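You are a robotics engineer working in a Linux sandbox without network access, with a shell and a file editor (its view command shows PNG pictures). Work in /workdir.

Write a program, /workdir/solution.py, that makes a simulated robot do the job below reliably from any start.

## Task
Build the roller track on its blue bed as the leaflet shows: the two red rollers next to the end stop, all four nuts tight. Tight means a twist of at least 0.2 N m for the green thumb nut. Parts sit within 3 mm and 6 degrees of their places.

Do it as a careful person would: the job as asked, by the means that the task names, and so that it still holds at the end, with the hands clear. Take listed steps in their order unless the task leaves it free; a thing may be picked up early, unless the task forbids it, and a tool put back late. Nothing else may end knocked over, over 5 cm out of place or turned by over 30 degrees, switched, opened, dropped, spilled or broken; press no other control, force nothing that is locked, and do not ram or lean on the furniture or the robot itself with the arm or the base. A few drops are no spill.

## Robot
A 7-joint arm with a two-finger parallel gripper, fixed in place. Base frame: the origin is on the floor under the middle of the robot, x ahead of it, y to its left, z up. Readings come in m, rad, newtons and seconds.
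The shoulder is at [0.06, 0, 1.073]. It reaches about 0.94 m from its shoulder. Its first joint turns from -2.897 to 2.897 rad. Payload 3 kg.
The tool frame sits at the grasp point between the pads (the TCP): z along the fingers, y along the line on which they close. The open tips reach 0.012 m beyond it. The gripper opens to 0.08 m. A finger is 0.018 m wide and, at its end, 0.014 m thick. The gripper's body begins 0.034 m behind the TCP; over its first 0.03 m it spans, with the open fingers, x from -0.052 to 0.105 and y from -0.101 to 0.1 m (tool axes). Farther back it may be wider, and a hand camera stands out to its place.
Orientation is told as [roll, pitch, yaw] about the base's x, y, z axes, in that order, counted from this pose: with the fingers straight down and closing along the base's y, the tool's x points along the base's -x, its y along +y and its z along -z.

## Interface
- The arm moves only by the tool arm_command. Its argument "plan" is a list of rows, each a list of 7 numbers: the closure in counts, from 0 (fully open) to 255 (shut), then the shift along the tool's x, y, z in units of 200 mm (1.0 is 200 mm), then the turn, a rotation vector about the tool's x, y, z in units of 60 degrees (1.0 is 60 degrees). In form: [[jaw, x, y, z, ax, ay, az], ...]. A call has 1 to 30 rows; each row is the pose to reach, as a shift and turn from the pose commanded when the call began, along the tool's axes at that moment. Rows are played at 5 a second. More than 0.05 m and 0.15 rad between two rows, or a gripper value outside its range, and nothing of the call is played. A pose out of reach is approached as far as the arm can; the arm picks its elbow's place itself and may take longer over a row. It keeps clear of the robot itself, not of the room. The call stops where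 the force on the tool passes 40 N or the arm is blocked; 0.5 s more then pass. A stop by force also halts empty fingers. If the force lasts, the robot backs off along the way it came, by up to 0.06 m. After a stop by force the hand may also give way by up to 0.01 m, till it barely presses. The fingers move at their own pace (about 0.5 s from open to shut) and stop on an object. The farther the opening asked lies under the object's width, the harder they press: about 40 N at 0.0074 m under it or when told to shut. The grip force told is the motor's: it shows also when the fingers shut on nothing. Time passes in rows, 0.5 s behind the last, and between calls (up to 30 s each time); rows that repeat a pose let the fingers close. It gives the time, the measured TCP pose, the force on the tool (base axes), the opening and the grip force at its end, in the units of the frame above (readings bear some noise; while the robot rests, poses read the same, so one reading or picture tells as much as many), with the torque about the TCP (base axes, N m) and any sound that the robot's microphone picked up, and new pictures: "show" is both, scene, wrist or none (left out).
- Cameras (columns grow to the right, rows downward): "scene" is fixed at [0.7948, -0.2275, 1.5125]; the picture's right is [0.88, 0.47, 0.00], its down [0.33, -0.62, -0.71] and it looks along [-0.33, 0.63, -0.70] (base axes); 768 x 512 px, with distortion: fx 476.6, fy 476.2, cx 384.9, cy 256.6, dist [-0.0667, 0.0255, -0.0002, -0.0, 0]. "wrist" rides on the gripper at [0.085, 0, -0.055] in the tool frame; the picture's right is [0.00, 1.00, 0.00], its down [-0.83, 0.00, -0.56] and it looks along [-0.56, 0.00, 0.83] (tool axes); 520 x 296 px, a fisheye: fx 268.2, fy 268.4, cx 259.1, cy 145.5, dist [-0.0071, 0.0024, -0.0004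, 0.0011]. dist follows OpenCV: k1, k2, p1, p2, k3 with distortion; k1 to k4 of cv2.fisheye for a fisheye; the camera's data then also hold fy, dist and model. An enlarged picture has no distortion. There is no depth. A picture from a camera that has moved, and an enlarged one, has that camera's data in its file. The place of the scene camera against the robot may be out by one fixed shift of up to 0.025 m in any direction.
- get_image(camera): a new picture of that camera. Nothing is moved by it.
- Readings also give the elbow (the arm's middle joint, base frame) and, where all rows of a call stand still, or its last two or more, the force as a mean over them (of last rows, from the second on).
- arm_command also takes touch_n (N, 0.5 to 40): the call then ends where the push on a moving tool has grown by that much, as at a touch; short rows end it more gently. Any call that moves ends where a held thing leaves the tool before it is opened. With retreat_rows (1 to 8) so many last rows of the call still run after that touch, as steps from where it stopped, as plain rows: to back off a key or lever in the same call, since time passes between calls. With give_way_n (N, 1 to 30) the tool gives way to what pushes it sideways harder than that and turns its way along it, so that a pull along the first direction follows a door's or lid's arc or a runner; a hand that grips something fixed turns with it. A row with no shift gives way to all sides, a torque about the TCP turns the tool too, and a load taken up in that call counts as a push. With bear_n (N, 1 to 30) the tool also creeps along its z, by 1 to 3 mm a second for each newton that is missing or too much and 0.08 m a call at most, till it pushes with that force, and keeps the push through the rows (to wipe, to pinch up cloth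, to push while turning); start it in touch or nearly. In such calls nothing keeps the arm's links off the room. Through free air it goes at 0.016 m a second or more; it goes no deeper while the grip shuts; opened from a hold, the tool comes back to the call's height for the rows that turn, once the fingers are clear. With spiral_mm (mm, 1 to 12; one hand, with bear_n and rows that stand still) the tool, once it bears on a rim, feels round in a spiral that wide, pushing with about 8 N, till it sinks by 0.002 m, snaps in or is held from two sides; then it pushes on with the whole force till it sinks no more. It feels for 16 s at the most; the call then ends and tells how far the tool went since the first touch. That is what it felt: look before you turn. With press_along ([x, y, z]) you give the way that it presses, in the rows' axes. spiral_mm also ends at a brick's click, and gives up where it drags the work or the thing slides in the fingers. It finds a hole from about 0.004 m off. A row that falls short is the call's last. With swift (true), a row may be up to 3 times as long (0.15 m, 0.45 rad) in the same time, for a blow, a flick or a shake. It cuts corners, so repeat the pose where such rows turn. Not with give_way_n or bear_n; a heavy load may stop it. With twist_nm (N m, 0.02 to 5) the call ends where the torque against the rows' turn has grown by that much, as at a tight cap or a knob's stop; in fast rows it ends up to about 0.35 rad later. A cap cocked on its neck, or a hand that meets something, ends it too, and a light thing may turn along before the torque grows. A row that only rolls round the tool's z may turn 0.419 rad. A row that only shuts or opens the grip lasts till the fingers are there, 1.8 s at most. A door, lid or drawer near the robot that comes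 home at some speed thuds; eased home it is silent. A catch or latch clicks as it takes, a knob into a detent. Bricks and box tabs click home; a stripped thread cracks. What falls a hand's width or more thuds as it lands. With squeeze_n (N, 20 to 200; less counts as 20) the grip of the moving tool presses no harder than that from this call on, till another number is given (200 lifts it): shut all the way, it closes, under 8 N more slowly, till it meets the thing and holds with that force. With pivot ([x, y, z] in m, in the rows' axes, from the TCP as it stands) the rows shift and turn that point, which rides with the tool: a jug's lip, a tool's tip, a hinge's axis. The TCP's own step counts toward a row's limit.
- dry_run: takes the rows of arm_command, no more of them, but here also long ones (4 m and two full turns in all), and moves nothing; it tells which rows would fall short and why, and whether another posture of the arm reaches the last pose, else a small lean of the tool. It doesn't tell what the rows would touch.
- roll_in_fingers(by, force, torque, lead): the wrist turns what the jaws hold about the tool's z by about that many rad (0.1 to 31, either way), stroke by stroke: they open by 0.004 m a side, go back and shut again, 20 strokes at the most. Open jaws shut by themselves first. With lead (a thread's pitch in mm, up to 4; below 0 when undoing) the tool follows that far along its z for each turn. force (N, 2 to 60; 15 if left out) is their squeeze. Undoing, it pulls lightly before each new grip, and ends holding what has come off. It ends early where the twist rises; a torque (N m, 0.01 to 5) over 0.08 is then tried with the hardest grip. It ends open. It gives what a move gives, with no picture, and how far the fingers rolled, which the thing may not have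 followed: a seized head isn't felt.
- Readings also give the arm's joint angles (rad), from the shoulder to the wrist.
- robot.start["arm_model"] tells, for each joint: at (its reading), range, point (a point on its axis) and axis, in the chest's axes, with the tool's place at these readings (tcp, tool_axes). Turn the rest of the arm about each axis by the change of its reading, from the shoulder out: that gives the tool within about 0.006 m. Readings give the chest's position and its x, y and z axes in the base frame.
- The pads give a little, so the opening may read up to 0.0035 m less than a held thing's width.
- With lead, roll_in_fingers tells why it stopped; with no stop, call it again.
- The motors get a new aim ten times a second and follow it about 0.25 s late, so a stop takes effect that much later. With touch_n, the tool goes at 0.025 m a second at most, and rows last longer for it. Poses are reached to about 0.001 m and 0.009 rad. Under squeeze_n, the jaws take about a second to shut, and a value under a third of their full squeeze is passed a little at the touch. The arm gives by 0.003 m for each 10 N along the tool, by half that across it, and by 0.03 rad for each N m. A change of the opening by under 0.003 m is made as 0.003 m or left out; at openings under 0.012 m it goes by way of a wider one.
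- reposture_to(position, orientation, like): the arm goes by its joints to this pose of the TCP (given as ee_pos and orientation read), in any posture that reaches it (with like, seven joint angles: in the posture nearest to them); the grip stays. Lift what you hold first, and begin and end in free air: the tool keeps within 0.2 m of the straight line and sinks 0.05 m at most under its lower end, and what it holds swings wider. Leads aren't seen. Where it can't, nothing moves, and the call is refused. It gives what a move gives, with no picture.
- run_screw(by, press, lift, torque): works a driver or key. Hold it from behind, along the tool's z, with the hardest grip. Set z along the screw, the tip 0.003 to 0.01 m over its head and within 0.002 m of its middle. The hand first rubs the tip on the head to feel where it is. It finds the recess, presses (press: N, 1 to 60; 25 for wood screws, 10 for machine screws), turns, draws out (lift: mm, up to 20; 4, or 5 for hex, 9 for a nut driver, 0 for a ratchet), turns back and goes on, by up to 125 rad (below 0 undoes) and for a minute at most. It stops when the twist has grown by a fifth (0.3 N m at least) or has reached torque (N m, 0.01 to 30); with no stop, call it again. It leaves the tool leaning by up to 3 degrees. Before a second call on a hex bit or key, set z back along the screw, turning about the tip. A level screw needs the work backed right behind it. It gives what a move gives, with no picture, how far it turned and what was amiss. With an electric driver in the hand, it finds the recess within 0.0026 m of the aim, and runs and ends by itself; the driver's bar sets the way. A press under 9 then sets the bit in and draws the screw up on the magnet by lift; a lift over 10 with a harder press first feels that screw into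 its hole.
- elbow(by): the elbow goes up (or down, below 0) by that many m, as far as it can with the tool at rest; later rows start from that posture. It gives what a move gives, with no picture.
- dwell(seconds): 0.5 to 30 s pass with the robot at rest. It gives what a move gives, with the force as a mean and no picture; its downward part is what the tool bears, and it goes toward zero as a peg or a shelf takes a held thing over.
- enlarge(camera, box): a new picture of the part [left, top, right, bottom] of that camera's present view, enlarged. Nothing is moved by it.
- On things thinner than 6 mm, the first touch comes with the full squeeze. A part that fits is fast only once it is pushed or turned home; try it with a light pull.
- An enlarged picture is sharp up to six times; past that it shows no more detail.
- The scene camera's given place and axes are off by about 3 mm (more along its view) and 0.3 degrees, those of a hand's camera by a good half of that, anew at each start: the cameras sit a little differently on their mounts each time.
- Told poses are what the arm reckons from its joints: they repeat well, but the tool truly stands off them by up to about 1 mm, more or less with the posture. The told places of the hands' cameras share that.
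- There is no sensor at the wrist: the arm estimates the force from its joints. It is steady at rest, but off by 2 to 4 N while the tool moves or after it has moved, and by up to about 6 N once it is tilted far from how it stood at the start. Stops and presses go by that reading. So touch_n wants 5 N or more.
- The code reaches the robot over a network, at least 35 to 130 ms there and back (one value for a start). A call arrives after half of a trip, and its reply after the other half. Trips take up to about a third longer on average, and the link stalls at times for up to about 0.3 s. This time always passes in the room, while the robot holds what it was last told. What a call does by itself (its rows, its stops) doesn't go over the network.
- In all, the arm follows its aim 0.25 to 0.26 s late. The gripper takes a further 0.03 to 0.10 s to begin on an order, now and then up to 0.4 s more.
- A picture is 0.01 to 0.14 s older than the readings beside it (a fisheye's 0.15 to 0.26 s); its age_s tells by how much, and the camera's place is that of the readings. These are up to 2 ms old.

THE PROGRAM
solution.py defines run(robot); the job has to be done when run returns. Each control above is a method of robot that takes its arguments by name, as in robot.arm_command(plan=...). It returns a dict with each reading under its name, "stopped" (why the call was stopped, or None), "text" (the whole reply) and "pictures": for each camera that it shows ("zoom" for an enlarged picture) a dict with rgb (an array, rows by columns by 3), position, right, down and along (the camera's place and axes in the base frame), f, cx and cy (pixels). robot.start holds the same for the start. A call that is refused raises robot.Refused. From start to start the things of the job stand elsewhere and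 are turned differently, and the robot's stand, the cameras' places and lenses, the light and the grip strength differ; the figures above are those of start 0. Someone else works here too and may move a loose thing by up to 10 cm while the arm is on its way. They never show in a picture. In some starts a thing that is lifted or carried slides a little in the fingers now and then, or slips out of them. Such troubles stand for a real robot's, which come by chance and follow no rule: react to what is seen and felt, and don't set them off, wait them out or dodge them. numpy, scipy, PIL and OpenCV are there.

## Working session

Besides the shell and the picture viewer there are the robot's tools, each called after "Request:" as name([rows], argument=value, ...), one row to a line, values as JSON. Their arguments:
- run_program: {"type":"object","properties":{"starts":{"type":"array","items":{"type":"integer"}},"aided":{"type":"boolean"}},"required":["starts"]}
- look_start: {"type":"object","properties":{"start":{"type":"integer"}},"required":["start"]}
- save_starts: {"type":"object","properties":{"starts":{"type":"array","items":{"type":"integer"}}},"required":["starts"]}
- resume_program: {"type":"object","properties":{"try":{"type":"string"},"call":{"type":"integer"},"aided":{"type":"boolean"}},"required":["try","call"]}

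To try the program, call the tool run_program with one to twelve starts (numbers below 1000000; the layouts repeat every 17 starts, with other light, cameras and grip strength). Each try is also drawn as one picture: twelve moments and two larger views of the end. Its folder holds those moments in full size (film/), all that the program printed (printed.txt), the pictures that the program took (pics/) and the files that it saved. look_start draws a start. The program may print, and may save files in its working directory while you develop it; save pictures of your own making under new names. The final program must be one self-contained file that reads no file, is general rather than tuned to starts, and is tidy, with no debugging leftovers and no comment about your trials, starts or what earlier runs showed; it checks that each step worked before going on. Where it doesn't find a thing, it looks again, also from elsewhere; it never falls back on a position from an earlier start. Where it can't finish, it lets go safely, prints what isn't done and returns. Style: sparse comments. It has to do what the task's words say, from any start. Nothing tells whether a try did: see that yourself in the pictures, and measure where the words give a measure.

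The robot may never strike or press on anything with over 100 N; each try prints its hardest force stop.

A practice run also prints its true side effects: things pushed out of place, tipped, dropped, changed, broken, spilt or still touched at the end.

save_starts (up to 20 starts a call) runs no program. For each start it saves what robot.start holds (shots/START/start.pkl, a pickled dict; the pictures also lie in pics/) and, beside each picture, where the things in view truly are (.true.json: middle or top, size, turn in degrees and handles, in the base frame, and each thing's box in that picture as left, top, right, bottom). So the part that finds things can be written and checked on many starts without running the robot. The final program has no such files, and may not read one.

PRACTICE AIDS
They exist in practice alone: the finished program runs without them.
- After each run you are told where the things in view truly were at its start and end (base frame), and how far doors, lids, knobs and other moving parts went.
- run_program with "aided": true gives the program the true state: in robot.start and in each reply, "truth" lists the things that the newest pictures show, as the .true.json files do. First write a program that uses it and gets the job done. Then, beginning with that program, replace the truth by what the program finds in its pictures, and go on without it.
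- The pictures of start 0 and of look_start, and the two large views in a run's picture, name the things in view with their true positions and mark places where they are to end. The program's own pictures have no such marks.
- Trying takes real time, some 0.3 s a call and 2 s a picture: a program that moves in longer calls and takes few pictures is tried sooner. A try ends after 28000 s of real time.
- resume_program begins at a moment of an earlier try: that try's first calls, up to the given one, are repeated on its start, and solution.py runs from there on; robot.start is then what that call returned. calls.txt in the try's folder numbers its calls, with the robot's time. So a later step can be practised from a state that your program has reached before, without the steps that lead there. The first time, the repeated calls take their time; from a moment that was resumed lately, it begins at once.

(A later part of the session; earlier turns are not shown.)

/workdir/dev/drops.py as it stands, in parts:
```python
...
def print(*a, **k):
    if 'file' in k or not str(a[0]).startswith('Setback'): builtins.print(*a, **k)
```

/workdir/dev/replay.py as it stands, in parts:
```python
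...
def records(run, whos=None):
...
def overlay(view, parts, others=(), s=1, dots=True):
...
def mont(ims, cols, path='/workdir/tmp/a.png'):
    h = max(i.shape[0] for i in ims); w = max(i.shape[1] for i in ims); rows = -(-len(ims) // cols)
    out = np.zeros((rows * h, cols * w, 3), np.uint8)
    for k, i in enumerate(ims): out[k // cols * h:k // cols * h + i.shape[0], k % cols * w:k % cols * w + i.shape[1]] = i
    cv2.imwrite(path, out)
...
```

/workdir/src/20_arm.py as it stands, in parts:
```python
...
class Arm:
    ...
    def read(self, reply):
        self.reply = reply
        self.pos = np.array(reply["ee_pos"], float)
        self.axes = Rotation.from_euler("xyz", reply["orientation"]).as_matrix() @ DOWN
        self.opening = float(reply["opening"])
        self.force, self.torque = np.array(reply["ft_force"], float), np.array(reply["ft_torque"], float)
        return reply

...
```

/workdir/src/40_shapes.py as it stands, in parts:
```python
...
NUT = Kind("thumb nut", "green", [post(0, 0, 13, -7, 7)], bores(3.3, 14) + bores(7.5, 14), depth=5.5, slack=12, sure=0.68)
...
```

```bash
cd /workdir; cat > dev/slips.py <<'E'
import re, glob, sys, numpy as np
held_t = []; 
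for f in sorted(glob.glob('/workdir/runs/0[2-9][0-9]_start*/moves.txt')):
    g = None; n = 0; out = []; kind = ''
    for l in open(f):
        if l.startswith('##'):
            m = re.search(r'examine (\S+)', l)
            if m: kind = m.group(1)
            continue
        m = re.match(r'(\d+) t(\d+) .* p\((.*?)\) o.* op([\d.]+)/(\d+) ?(.*)', l)
        if not m: continue
        t, p, op, gf = int(m.group(2)), np.array(m.group(3).split(), float), float(m.group(4)), int(m.group(5))
        if 'squeeze_n=200' in l and op > 3: g = [t, p, 0, 0]; n += 1; continue
        if g:
            g[2] += np.linalg.norm(p - g[1]); g[1] = p; g[3] += 1
            if 'left the tool' in l: out.append(f'{kind}#{n} {t - g[0]}s {g[2]:.0f}mm c{g[3]}'); g = None
            elif gf == 0: held_t.append((t - g[0], g[2])); g = None
    if out: print(f.split('/')[3], n, out)
print(len(held_t), np.median(held_t, axis=0))
E
python3 dev/slips.py; sed -n '/^\[82[0-9]\]/,/^\[1000\]/p' runs/024_start418/log.txt | grep -v "take_stock\|locate_bed" | cut -c1-130 | head -40
```

```text
023_start391 21 ['spacer#11 8s 316mm c2']
023_start392 12 ['spacer#10 8s 308mm c2']
023_start394 34 ['guide#15 3s 84mm c1', 'end#28 9s 287mm c3', 'thumb#30 3s 65mm c1', 'thumb#31 11s 282mm c3', 'thumb#34 8s 356mm c2']
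023_start404 20 ['spacer#12 1s 27mm c1']
024_start415 12 ['end#10 2s 46mm c1']
024_start418 29 ['keeper!#11 2s 39mm c1', 'thumb#21 3s 52mm c1', 'thumb#24 178s 1587mm c45']
466 [ 20.         558.36880798]
```

```bash
cd /workdir; cat > dev/lg.py <<'E'
import sys, re, glob
run, s, a, b = sys.argv[1], sys.argv[2], int(sys.argv[3]), int(sys.argv[4])
group = []
def flush():
    if group:
        best = max(group, key=lambda l: float(re.search(r' q(\S+)', l).group(1)))
        print(re.sub(r' +', ' ', best.strip())[:120], f'/{len(group)}' if len(group) > 1 else ''); group.clear()
for l in open(glob.glob(f'/workdir/runs/{run}_start{s}/log.txt')[0]):
    m = re.search(r'\[(\d+)\]', l)
    if not m or not a <= int(m.group(1)) <= b or 'locate_bed' in l: continue
    if re.match(r'\[\d+\]\s+(examine|is_filled) ', l):
        if group and group[0].split()[0] != l.split()[0]: flush()
        group.append(l); continue
    flush()
    if 'take_stock' in l:
        k = sys.argv[5] if len(sys.argv) > 5 else 'zz'
        print(l.split()[0], 'stock', *re.findall(k + r'\(.*?\)', l)); continue
    print(re.sub(r' real\d+', '', l.strip())[:150])
flush()
E
python3 dev/lg.py 024 413 575 680 th; grep -E "^(6[23][0-9]) t" runs/024_start413/moves.txt | cut -c1-150 | tail -8
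```

```text
[580] is_filled guide z67 q0.94 d(-0.8 0.3 0.2) r(0.8 -0.0 0.1) E(0.3 0.4 -0.6) 
[580] fill thumb nut (-142 -68 81)
[582] examine thumb z7 q0.84 d(1.0 0.8 0.1) r(0.0 0.0 0.0) (576.2 186.8 747.0) 
[589]   inspect_grip thumb  z108 q0.82 d(-0.0 0.0 0.9) r(-0.3 0.0 0.0) (576.3 186.2 848.2)
[589] grip lean0 yaw1.0 held(-0.0 0.0 6.3) op25.4 grip35
! [590]  heard: thud
[593] DROP thumb nut d320 from(245 -176 8) at(-35 -96 116) ->
[593] TROUBLE the part slipped out of the fingers
[612] stock th(492 373 747) th(628 218 747) th(725 300 747) th(860 334 747)
[612] fill thumb nut (-142 -68 81)
[618] is_filled thumb z68 q0.35 d(-0.7 1.3 -12.7) r(0.0 0.0 0.0) (378.2 538.0 807.7) /3
[620] examine thumb z7 q0.71 d(0.3 0.1 0.0) r(0.0 0.0 0.0) E(-0.0 -0.3 -0.1) 
[627] TROUBLE the fingers could not take the thumb nut
[647] stock th(725 300 747) th(492 373 747) th(860 334 747) th(628 217 747)
[647] fill thumb nut (-142 -68 81)
[653] is_filled thumb z69 q0.38 d(-0.0 0.7 -11.0) r(0.0 0.0 0.0) (378.5 537.2 809.5) /3
[655] examine thumb z7 q0.66 d(0.5 -0.2 0.0) r(0.0 0.0 0.0) E(0.2 -0.3 -0.1) 
[662] TROUBLE the fingers could not take the thumb nut
627 t1366 arm_3  p(487.3 367.8 764.6) o(-0.1 20.3 -135.0) F(1.6 -1.5 -0.8) T(0.18 0.16 0.13) op38.1/0  
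628 t1371 arm_20 touch_n=15 p(487.9 368.1 854.2) o(-0.1 20.3 -135.0) F(1.4 -2.3 0.3) T(0.09 0.14 0.23) op38.1/0  
629 t1372 arm_3  p(488.0 368.1 854.2) o(-0.1 20.3 -135.0) F(1.5 -2.2 0.3) T(0.08 0.15 0.23) op79.9/0  
630 t1378 arm_24  p(116.2 446.8 1040.8) o(0.4 0.3 83.1) F(1.3 -2.4 0.3) T(0.17 0.19 0.09) op79.9/0  
632 t1380 arm_11  p(329.5 359.8 1040.7) o(-0.3 -0.1 53.0) F(0.2 -1.4 1.3) T(0.15 -0.02 0.08) op79.9/0  
634 t1384 arm_11  p(474.1 175.9 1038.4) o(0.1 0.0 23.0) F(-0.8 -2.0 1.3) T(0.24 -0.07 0.09) op79.9/0  
636 t1386 arm_11  p(506.7 -54.2 1040.0) o(-0.1 0.1 -6.9) F(0.3 -1.3 1.6) T(0.10 0.00 0.04) op79.9/0  
638 t1390 arm_12  p(769.0 -175.4 1039.2) o(0.2 0.0 -13.8) F(0.9 -2.0 1.2) T(0.17 0.10 -0.03) op79.9/0  
```

```bash
cd /workdir; grep -E "^(62[3-6]) t" runs/024_start413/moves.txt | cut -c1-150; ls runs/024_start413/pics | sed -n '1p;$p'; python3 - <<'E'
exec(open('/workdir/dev/replay.py').read())
ims = []
for r in records('024_start413', 'examine'):
    if r['call'] == 620: ims = [overlay(v, [r['res']], r['others']) for v in r['views']]
for r in records('024_start413', 'find_loose'):
    if r['call'] == 612 and r['part'].kind is NUT and r['res'].pos[0] < .5 and r['q'] > .5: ims.append(overlay(r['views'][0], [r['res']], r['others'], s=1.75))
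mont(ims[:2], 2)
E
```

```text
623 t1361 arm_20 touch_n=6 p(486.0 366.9 773.1) o(0.3 19.9 -134.8) F(-0.2 -2.3 1.0) T(0.14 0.08 0.32) op38.1/0  
624 t1362 arm_4  p(485.3 365.5 773.1) o(0.0 20.4 -134.9) F(0.9 -2.6 0.1) T(0.17 0.14 0.25) op38.1/0  
625 t1364 arm_6 touch_n=6 p(487.2 367.8 764.6) o(0.1 20.3 -134.9) F(0.9 -1.4 -0.3) T(0.09 0.04 0.05) op38.1/0 row 4: TOUCH 
626 t1365 arm_4 touch_n=6 p(487.8 369.0 764.7) o(-0.1 20.3 -135.0) F(1.3 -1.9 0.4) T(0.24 0.11 0.07) op38.1/0 row 2: TOUCH 
000_scene.json
992_zoom.png
```

View /workdir/tmp/a.png

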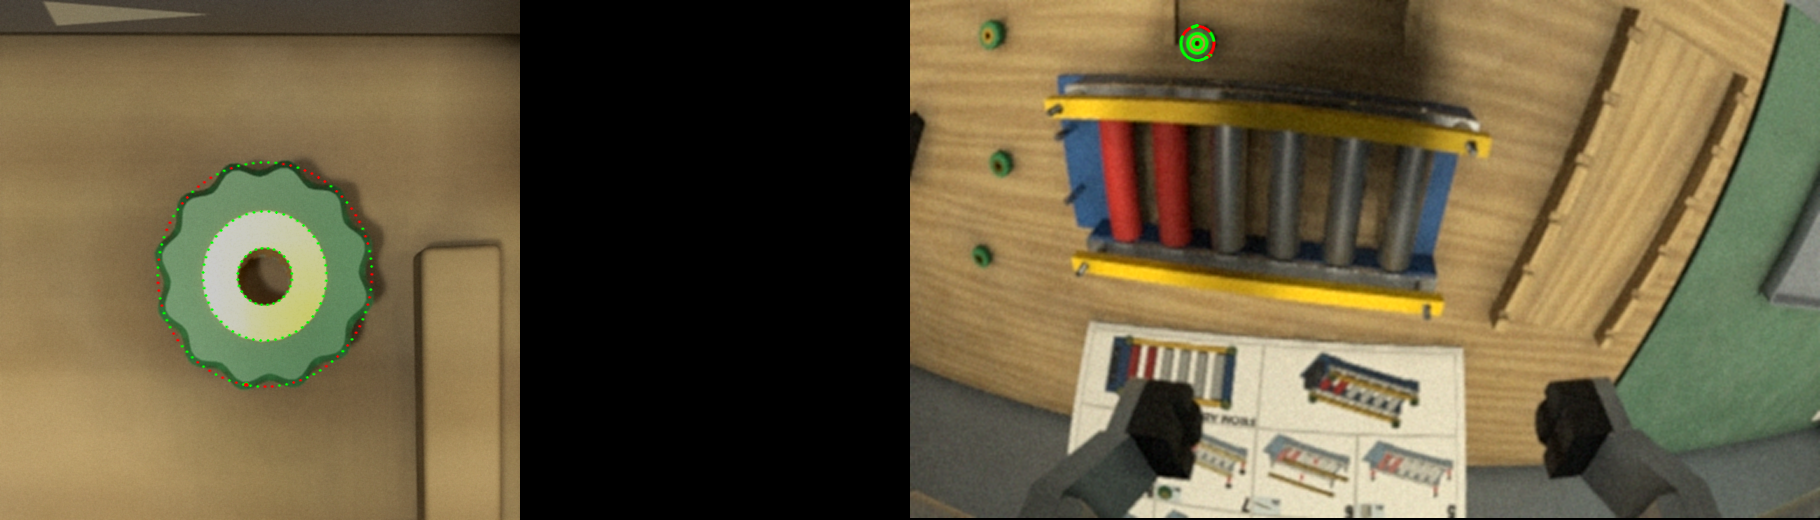

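```bash
cd /workdir && wc -l src/* && cat build.sh && ls runs | tail -15
```

```text
   66 src/10_head.py
  152 src/20_arm.py
   54 src/30_view.py
  248 src/40_shapes.py
  109 src/50_fit.py
  113 src/55_chart.py
   46 src/60_eye.py
   72 src/65_room.py
  130 src/70_grasps.py
  232 src/75_bench.py
  261 src/80_hand.py
  306 src/85_job.py
 1789 total
#!/bin/bash
# usage: build.sh [dev tails...]
cd /workdir; cat src/*.py "$@" > solution.py; python3 -m py_compile solution.py && wc -l solution.py
023_start403
023_start404
023_start407
024_start408
024_start409
024_start410
024_start411
024_start412
024_start413
024_start414
024_start415
024_start416
024_start417
024_start418
024_start419
```

```bash
cd /workdir && cat src/10_head* src/20_arm* src/30_view* src/40_shapes*
```

```text
"""Builds the roller track: rollers, keeper bars, spacers, guide rails, nuts, end stop."""
import collections
import contextlib
import copy
import functools
import itertools
import math
from dataclasses import dataclass

import cv2
import numpy as np
from scipy.ndimage import gaussian_filter1d
from scipy.optimize import least_squares
from scipy.spatial import cKDTree
from scipy.spatial.transform import Rotation

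MM = 0.001
X, Y, Z = np.eye(3)
DOWN = np.diag([-1.0, 1.0, -1.0])
SHOULDER = np.array([0.06, 0.0, 1.073])
NOMINAL_BENCH = 0.74


def turn(vector):
    return Rotation.from_rotvec(vector).as_matrix()


def rotvec(matrix):
    return Rotation.from_matrix(matrix).as_rotvec()


def heading(angle):
    return np.array([math.cos(angle), math.sin(angle), 0.0])


def angle_of(vector):
    return math.atan2(vector[1], vector[0])


def azimuth(point):
    return angle_of(point - SHOULDER)


def wrap(angle, period=2 * math.pi):
    return (angle + period / 2) % period - period / 2


def flat(vector):
    return math.hypot(vector[0], vector[1])


def unit(vectors):
    return vectors / np.maximum(np.linalg.norm(vectors, axis=-1, keepdims=True), 1e-12)


def lean_of(axes):
    return math.acos(np.clip(-axes[2, 2], -1, 1))


def both_ways(*amounts):
    return [0.0, *(sign * amount for amount in amounts for sign in (1, -1))]


def tool_axes(yaw, roll=0.0, pitch=0.0):
    return turn(yaw * Z) @ DOWN @ turn(roll * X) @ turn(pitch * Y)


# ---------------------------------------------------------------- arm

class Trouble(Exception):
    """A step did not work out; the caller may look again and retry."""


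YAW_RANGE = (-1.85, 3.4)
ROW_STEP, ROW_TURN = 0.045, 0.14


def split_axes(axes):
    """The tool's lean from the vertical, as a rotation vector, and its yaw."""
    hinge = np.cross(-Z, axes[:, 2])
    lean = unit(hinge) * math.atan2(np.linalg.norm(hinge), -axes[2, 2])
    return lean, angle_of(-(turn(-lean) @ axes)[:, 0])


def wrist_yaw(pos, axes):
    middle = sum(YAW_RANGE) / 2
    return middle + wrap(split_axes(axes)[1] - azimuth(pos) - middle)


def spare_reach(pos, axes):
    """How much farther the wrist could stretch at this pose of the tool."""
    along = axes[:, 2]
    outward = heading(azimuth(pos - 0.207 * along))
    wrist = pos - 0.207 * along - 0.088 * unit(outward - (outward @ along) * along)
    return 0.719 - np.linalg.norm(wrist - SHOULDER)


def reachable(pos, axes, margin=0.008):
    return (spare_reach(pos, axes) >= margin and flat(pos - SHOULDER) > 0.3
            and YAW_RANGE[0] <= wrist_yaw(pos, axes) <= YAW_RANGE[1])


def straight(start, end, step=ROW_STEP, turn_step=ROW_TURN):
    shift, spin = end[0] - start[0], rotvec(start[1].T @ end[1])
    count = max(1, math.ceil(max(np.linalg.norm(shift) / step, np.linalg.norm(spin) / turn_step)))
    return [(start[0] + shift * k / count, start[1] @ turn(spin * k / count)) for k in range(1, count + 1)]


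def swing(start, end, step=ROW_STEP):
    """Poses along an arc round the shoulder, with the wrist turning inside its range."""
    def polar(pos, axes):
        lean = turn(-azimuth(pos) * Z) @ split_axes(axes)[0]
        return np.array([flat(pos - SHOULDER), azimuth(pos), pos[2], wrist_yaw(pos, axes), lean[0], lean[1]])

    def pose(radius, bearing, height, yaw, *lean):
        pos = SHOULDER * [1, 1, 0] + radius * heading(bearing) + height * Z
        return pos, turn(bearing * Z) @ turn([*lean, 0.0]) @ tool_axes(yaw)

    first, last = polar(*start), polar(*end)
    change = last - first
    length = math.hypot(change[0], change[1] * max(first[0], last[0]), change[2])
    spin = math.hypot(change[1] + change[3], flat(change[4:]) + abs(change[1]) * max(flat(first[4:]), flat(last[4:])))
    count = max(1, math.ceil(max(length / step, spin / ROW_TURN)))
    return [pose(*(first + change * k / count)) for k in range(1, count + 1)]


class Arm:
    """Moves in the base frame. Rows count from the commanded pose, so that is tracked."""

    def __init__(self, robot):
        self.robot = robot
        self.jaw = 0.0
        self.read(robot.start)
        self.aim = self.pos, self.axes

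    def read(self, reply):
        self.reply = reply
        self.pos = np.array(reply["ee_pos"], float)
        self.axes = Rotation.from_euler("xyz", reply["orientation"]).as_matrix() @ DOWN
        self.opening = float(reply["opening"])
        self.force, self.torque = np.array(reply["ft_force"], float), np.array(reply["ft_torque"], float)
        return reply

    def ask(self, name, **arguments):
        try:
            return getattr(self.robot, name)(**arguments)
        except self.robot.Refused as refusal:
            raise Trouble(f"{name} was refused: {refusal}") from refusal

    def play(self, poses, **options):
        """Runs through the poses; returns why the arm stopped, or None."""
        while poses:
            origin, axes = self.aim
            rows = []
            for pos, target in poses[:30]:
                spin = rotvec(axes.T @ target)
                rows.append([self.jaw, *(axes.T @ (pos - origin) / 0.2), *(spin * 3 / math.pi)])
                if np.linalg.norm(spin) > 2.8:
                    break
            reply = self.read(self.ask("arm_command", plan=np.array(rows, float).tolist(), **options))
            if reply["stopped"]:
                self.aim = self.pos, self.axes
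                if "left the tool" in reply["stopped"]:
                    raise Trouble("the part slipped out of the fingers")
                return reply["stopped"]
            self.aim, poses = poses[len(rows) - 1], poses[len(rows):]
        return None

    def free(self, poses, settle=3):
        """A move through free air. At rest there, the readings correct the tracked aim."""
        stopped = self.play(poses + poses[-1:] * settle)
        if stopped:
            raise Trouble(f"the arm was stopped: {stopped}")
        if settle:
            shift, spin = self.pos - self.aim[0], rotvec(self.axes @ self.aim[1].T)
            if np.linalg.norm(shift) > 1.1 * MM or np.linalg.norm(spin) > 0.01:
                self.aim = self.pos, self.axes

    def move(self, pos, axes=None, settle=3, step=ROW_STEP, turn_step=ROW_TURN):
        end = np.asarray(pos, float), self.aim[1] if axes is None else axes
        self.free(straight(self.aim, end, step, turn_step), settle)

    def trim(self, pos, axes, tries=3):
        """Repeats a short move until the tool reads as squarely over the pose as its steps allow."""
        for _ in range(tries):
            if flat(pos - self.pos) < 0.65 * MM and np.abs(rotvec(axes @ self.axes.T)).max() < 0.0055:
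                return
            self.aim = self.pos, self.axes
            self.move(pos, axes)

    def feel(self, pos, axes=None, force=6.0):
        """Moves slowly to the pose unless something bars the way; returns whether it did.

        The force reading wavers, so the move is taken up again for as long as it makes headway.
        """
        end, left = (np.asarray(pos, float), self.aim[1] if axes is None else axes), math.inf
        while self.play(straight(self.aim, end, 0.005, 0.03) + [end] * 2, touch_n=force):
            before, left = left, np.linalg.norm(end[0] - self.pos)
            if left < 3 * MM or left > before - 2 * MM:
                return True
        return False

    def screw(self, angle, step=0.4, feed=0.0, **options):
        """Turns clockwise round the upright, sinking by feed for each radian; returns whether it was stopped."""
        pos, axes = self.aim
        down, step = (axes[:, 2], step) if lean_of(axes) < 0.03 else (-Z, min(step, ROW_TURN))
        angles = np.linspace(0, angle, 1 + math.ceil(abs(angle) / step))[1:]
        return bool(self.play([(pos + feed * part * down, turn(part * down) @ axes) for part in angles], **options))

    def press_and_search(self):
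        """Bears down gently and feels round for the way in."""
        self.play([self.aim] * 3, bear_n=8.0, spiral_mm=3.0, press_along=(-self.aim[1][2]).tolist())
        self.aim = self.pos, self.axes

    def set_opening(self, opening, **options):
        self.jaw = float(np.clip(255 * (1 - opening / 0.08), 0, 255))
        self.play([self.aim] * 3, **options)
        return self.opening

# ---------------------------------------------------------------- pictures

def sample(image, pixels):
    """Bilinear values of the image at pixel places of any shape."""
    places = pixels.reshape(-1, 2).astype(np.float32)
    count = len(places)
    places = np.pad(places, ((0, -count % 1024 if count else 1024), (0, 0))).reshape(-1, 1024, 2)
    values = cv2.remap(image, places, None, cv2.INTER_LINEAR, borderMode=cv2.BORDER_REPLICATE)
    return values.reshape(-1, *image.shape[2:])[:count].reshape(pixels.shape[:-1] + image.shape[2:])


class View:
    """A picture with its camera. Mount corrects the camera's told pose; blinds block its sight."""

    def __init__(self, picture):
        self.rgb = picture["rgb"]
        self.size = np.array(self.rgb.shape[1::-1])
        self.focal = np.array([picture["f"], picture.get("fy", picture["f"])])
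        self.centre = np.array([picture["cx"], picture["cy"]]) - 0.5
        self.model, self.dist = picture.get("model"), picture.get("dist")
        left, _, right = np.linalg.svd(np.c_[picture["right"], picture["down"], picture["along"]])
        self.told = np.array(picture["position"], float), left @ right
        self.blinds = []
        self.remount(np.zeros(6))

    def remount(self, mount):
        self.eye = self.told[0] + self.told[1] @ mount[:3]
        self.axes = self.told[1] @ turn(mount[3:])

    def project(self, points):
        local = (points - self.eye) @ self.axes
        across, depth = local[..., :2], local[..., 2:]
        radius = np.maximum(np.linalg.norm(across, axis=-1, keepdims=True), 1e-9)
        if self.model == "fisheye":
            angle = np.arctan2(radius, depth)
            scale = angle * np.polyval([*self.dist[::-1], 1.0], angle ** 2) / radius
        else:
            scale = 1 / np.maximum(depth, 1e-6)
            if self.dist is not None:
                scale = scale * np.polyval([self.dist[1], self.dist[0], 1.0], np.minimum((radius * scale) ** 2, 2.0))
        return across * scale * self.focal + self.centre

    def frames(self, points, border=3):
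        pixels = self.project(points)
        return ((pixels >= border) & (pixels <= self.size - 1 - border)).all(axis=-1)

    def pixel_size(self, points):
        return np.linalg.norm(points - self.eye, axis=-1) / self.focal[0]

    def tones(self, blur):
        """Log brightness, red against green and blue against green."""
        red, green, blue = np.moveaxis(np.log(cv2.GaussianBlur(self.rgb.astype(np.float32), (0, 0), blur) + 4), 2, 0)
        return np.dstack([(red + green + blue) / 3, red - green, blue - green])

# ---------------------------------------------------------------- shapes (given in mm)

def line(start, end, most=120):
    start, end = np.array(start) * MM, np.array(end) * MM
    count = int(np.clip(round(np.linalg.norm(end - start) / MM), 2, most))
    points = start + (np.arange(count)[:, None] + 0.5) / count * (end - start)
    return np.c_[points, np.tile(unit(end - start), (count, 1))]


def ring(centre, radius, axis=2):
    angles = np.linspace(0, 2 * math.pi, max(28, round(7 * radius)), endpoint=False)[:, None]
    first, second = np.eye(3)[[(axis + 1) % 3, (axis + 2) % 3]]
    points = (np.array(centre) + radius * (np.cos(angles) * first + np.sin(angles) * second)) * MM
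    return np.c_[points, np.cos(angles) * second - np.sin(angles) * first]


class Solid:
    """A box or, with an axis, the cylinder that fits in it."""

    def __init__(self, low, high, axis=None):
        self.low, self.high = np.sort([low, high], axis=0) * MM
        self.centre, self.half = (self.low + self.high) / 2, (self.high - self.low) / 2
        self.axis = axis
        if axis is not None:
            self.across, self.radius = 1 - np.eye(3)[axis], self.half[axis - 1]

    def hides(self, eye, points, grow):
        rays = points - eye
        with np.errstate(all="ignore"):
            first, second = (self.low - grow - eye) / rays, (self.high + grow - eye) / rays
            near, far = np.minimum(first, second).max(axis=1), np.maximum(first, second).min(axis=1)
            if self.axis is not None:
                offset, rays = (eye - self.centre) * self.across, rays * self.across
                square, middle = (rays ** 2).sum(axis=1), -rays @ offset
                root = np.sqrt(middle ** 2 - square * (offset @ offset - (self.radius + grow) ** 2))
                near, far = np.maximum(near, (middle - root) / square), np.minimum(far, (middle + root) / square)
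            return (near < far) & (near < 1) & (far > 0)

    def creases(self):
        low, high = self.low / MM, self.high / MM
        if self.axis is not None:
            ends = [np.where(self.across, self.centre / MM, end) for end in (low, high)]
            return [ring(end, self.radius / MM, self.axis) for end in ends]
        corners = list(itertools.product(*zip(low, high)))
        return [line(a, b) for a, b in itertools.combinations(corners, 2) if np.count_nonzero(np.subtract(a, b)) == 1]

    def flanks(self, eye):
        """The two lines along which a cylinder turns away from the eye."""
        along, toward = 1 - self.across, (eye - self.centre) * self.across
        near = min(self.radius / np.linalg.norm(toward), 1.0)
        sideways = np.cross(along, unit(toward)) * math.sqrt(1 - near ** 2)
        middles = [self.centre + self.radius * (near * unit(toward) + sign * sideways) for sign in (1, -1)]
        return [line((middle - along * self.half) / MM, (middle + along * self.half) / MM, 50) for middle in middles]

    def skin(self, spacing):
        steps = [np.linspace(-half, half, 1 + math.ceil(2 * half / spacing)) for half in self.half]
        faces = [np.stack(np.meshgrid(*[s[[0, -1]] if k == axis else s for k, s in enumerate(steps)]), -1).reshape(-1, 3)
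                 for axis in range(3)]
        points = np.vstack(faces)
        if self.axis is not None:
            radii = np.linalg.norm(points * self.across, axis=1, keepdims=True)
            points = np.where(self.across, points * self.radius / np.maximum(radii, self.radius), points)
        return self.centre + points


def block(length, width, height):
    return Solid((-length / 2, -width / 2, -height / 2), (length / 2, width / 2, height / 2))


def post(x, y, radius, foot, top):
    return Solid((x - radius, y - radius, foot), (x + radius, y + radius, top), axis=2)


def shaft(radius, start, end):
    return Solid((start, -radius, -radius), (end, radius, radius), axis=0)


def bores(radius, height, places=(0,)):
    return [ring((x, 0, z), radius) for x in places for z in (-height / 2, height / 2)]


class Kind:
    """A sort of thing: its colour, its solids, and the edges by which it is known.

    The finger tips reach to depth under its middle; the jaws open by slack beyond its width.
    A close picture of it bears out at least the share sure of its outline.
    """

    def __init__(self, name, colour, solids, marks=(), creased=None, depth=0.0, slack=0.0, sure=0.85):
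        self.name, self.colour, self.solids, self.sure = name, colour, solids, sure
        creases = [edge for solid in (solids if creased is None else creased) for edge in solid.creases()]
        self.edges = np.vstack([np.empty((0, 6)), *marks, *creases])
        self.skin = np.vstack([solid.skin(2 * MM) for solid in solids])
        self.cloud = self.skin[np.unique(np.floor(self.skin / (3 * MM) + 0.5), axis=0, return_index=True)[1]]
        self.half = solids[0].half
        self.extent = np.abs(self.skin).max(axis=0)
        self.depth, self.slack = depth * MM, slack * MM


def roller_kind(name, colour):
    body = shaft(14, -55, 55)
    shoulders, ends = ([shaft(radius, side * start, side * end) for side in (-1, 1) for radius, start, end in steps]
                       for steps in ([(12.5, 55, 56.5)], [(9.5, 56.5, 59.7), (3, 59.7, 76)]))
    marks = [ring((side * 56.5, 0, 0), 12.5, axis=0) for side in (-1, 1)]
    return Kind(name, colour, [body, *shoulders, *ends], marks, creased=[body, *ends], depth=9, slack=9, sure=0.72)


RACK_AXIS, STICK_HEIGHT = 24 * MM, 10 * MM
SLOTS = (-115, -69, -23, 23, 69, 115)
STUDS = ((-142, -68), (-142, 68), (142, -68), (142, 68))
PINS = ((173.2, -30), (173.2, 30))
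WALL_TOP, ROLLER_TOP, STUD_TOP = 38, 48, 87


def bed_kind():
    walls = [Solid((-155, side * 61, 8), (155, side * 75, WALL_TOP)) for side in (-1, 1)]
    plates = [Solid((-155, -75, 0), (-122.5, 75, 8)), Solid((122.5, -75, 0), (187.8, 75, 8))]
    posts = [post(x, y, 3, WALL_TOP, STUD_TOP - 1) for x, y in STUDS] + [post(x, y, 4, 8, WALL_TOP - 1) for x, y in PINS]
    marks = [ring((x, y, STUD_TOP - chamfer), 2 + chamfer) for x, y in STUDS for chamfer in (0, 1)]
    marks += [ring((x, y, WALL_TOP - chamfer), 3 + chamfer) for x, y in PINS for chamfer in (0, 1)]
    breaks = [-155, *(slot + side * 5.5 for slot in SLOTS for side in (-1, 1)), 155]
    for y in (-75, -61, 61, 75):
        marks += [line((start, y, WALL_TOP), (end, y, WALL_TOP)) for start, end in zip(breaks[::2], breaks[1::2])]
        marks += [line((x, y, 8), (x, y, WALL_TOP)) for x in (-155, 155)]
    for side in (-1, 1):
        marks += [line((x, side * 61, WALL_TOP), (x, side * 75, WALL_TOP)) for x in breaks]
        marks += [line((155, side * 75, 8), (187.8, side * 75, 8))]
    marks += [line((x, -y, 8), (x, y, 8)) for x, y in ((-155, 61), (187.8, 75))]
    return Kind("bed", "blue", walls + plates + posts, marks, creased=[])


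BED = bed_kind()
STEEL = roller_kind("steel roller", "grey")
RED = roller_kind("red roller", "red")
KEEPER = Kind("keeper bar", "grey", [block(310, 14, 6)], bores(3.75, 6, (-142, 142)), depth=6.5, slack=6)
RAIL = Kind("guide rail", "yellow", [block(310, 14, 12)], bores(3.75, 12, (-142, 142)), depth=9, slack=6)
SPACER = Kind("spacer", "grey", [post(0, 0, 7, -9, 9)], bores(3.5, 18), depth=7.5, slack=12)
NUT = Kind("thumb nut", "green", [post(0, 0, 13, -7, 7)], bores(3.3, 14) + bores(7.5, 14), depth=5.5, slack=12, sure=0.68)
STOP = Kind("end stop", "black", [block(100, 22, 60)], bores(4.75, 60, (-30, 30)), depth=10, slack=14)
LEAFLET = Kind("leaflet", "paper", [Solid((-215, 0, -0.5), (215, 307, 0))], [line((-215, 2, 0), (215, 2, 0))])
CRADLE = Kind("rack", None, [Solid((-73, -28, -24), (73, 28, -18)), Solid((-73, -28, -24), (-61, 28, 4)),
                             Solid((61, -28, -24), (73, 28, 4))], creased=[])
STICKS = Kind("sticks", None, [Solid((side * 75, -26, -10), (side * 95, 26, 0)) for side in (-1, 1)], creased=[])
ROLLERS, BARS, RINGS = (STEEL, RED), (KEEPER, RAIL), (SPACER, NUT)


@dataclass(eq=False)
class Part:
    kind: Kind
    pos: np.ndarray
    axes: np.ndarray

    def world(self, points):
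        return self.pos + np.asarray(points) @ self.axes.T

    def at(self, *millimetres):
        return self.world(np.array(millimetres) * MM)

    def local(self, points):
        return (points - self.pos) @ self.axes

    def moved(self, twist):
        return Part(self.kind, self.pos + twist[:3], turn(twist[3:]) @ self.axes)

    def placed(self, pos, axes):
        """This part, given in some frame, once that frame has the pose."""
        return Part(self.kind, pos + axes @ self.pos, axes @ self.axes)

    def seen_from(self, pos, axes):
        return Part(self.kind, (self.pos - pos) @ axes, axes.T @ self.axes)

    def frame(self):
        """Its axes and half sizes, renamed so that the last points up and the first is the longer of the others."""
        order = [[2, 1, 0], [0, 2, 1], [0, 1, 2]][np.abs(self.axes[2]).argmax()]
        along, _, up = self.axes.T[order]
        up = up * np.sign(up[2])
        return np.c_[along, np.cross(up, along), up], self.kind.half[order]

    @property
    def yaw(self):
        return angle_of(self.frame()[0][:, 0])

    @property
    def level(self):
        return turn(self.yaw * Z)

    @property
    def upright(self):
        return np.abs(self.axes[2]).argmax() == 2

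    @property
    def round(self):
        return self.kind in RINGS and self.upright

    def hides(self, eye, points, grow):
        eye, points = self.local(eye), self.local(points)
        return np.any([solid.hides(eye, points, grow) for solid in self.kind.solids], axis=0)

    def outline(self, view, others=(), most=400):
        """The edge points that the view shows, with their directions, in the part's own frame."""
        eye = self.local(view.eye)
        flanks = [edge for solid in self.kind.solids if solid.axis is not None for edge in solid.flanks(eye)]
        edges = np.vstack([self.kind.edges, *flanks])
        points = self.world(edges[:, :3])
        lowest = self.world(self.kind.skin[::7])[:, 2].min()
        edges = edges[view.frames(points, 6) & (points[:, 2] > lowest + 1.5 * MM)]
        edges = edges[~self.hides(view.eye, self.world(edges[:, :3]), -0.25 * MM)]
        edges = edges[::1 + len(edges) // (2 * most)]
        edges = edges[~hidden(view, self.world(edges[:, :3]), others, 0.7 * MM)]
        return edges[::1 + len(edges) // most]


def hidden(view, points, others, grow):
    """Which of the points lie behind the view's blinds or the other things."""
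    rays = points - view.eye
    found = np.zeros(len(points), bool)
    for other in (*view.blinds, *others):
        apart = np.linalg.norm(np.cross(unit(rays), other.pos - view.eye), axis=1)
        if (apart < np.linalg.norm(other.kind.extent) + grow).any():
            found |= other.hides(view.eye, points, grow)
    return found


@functools.lru_cache(maxsize=None)
def hand_kind(gap):
    """The fingers and the palm, as far as they come into the hand camera's pictures."""
    solids = [Solid((-9.5, side * gap, top), (9.5, side * (gap + thick), tip))
              for side in (-1, 1) for top, tip, thick in ((-6, 12.5, 15), (-15, -6, 21), (-34, -15, 27))]
    return Kind("hand", None, solids + [Solid((-20, -100, -44), (20, 100, -34))], creased=[])


def hand_at(pos, axes, opening):
    return Part(hand_kind(round(opening / MM) / 2), pos, axes)


def seat(kind, x, y, z, yaw=0.0):
    return Part(kind, np.array([x, y, z]) * MM, turn(yaw * Z))


# The leaflet's steps, as places on the bed. Its x runs toward the end stop.
SEATS = ([seat(STEEL, x, 0, 34, math.pi / 2) for x in SLOTS[:4]]
         + [seat(RED, x, 0, 34, math.pi / 2) for x in SLOTS[4:]]
         + [seat(KEEPER, 0, y, 41) for y in (-68, 68)]
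         + [seat(SPACER, x, y, 53) for x, y in STUDS]
         + [seat(RAIL, 0, y, 68) for y in (-68, 68)]
         + [seat(NUT, x, y, 81) for x, y in STUDS]
         + [seat(STOP, PINS[0][0], 0, 38, math.pi / 2)])
```

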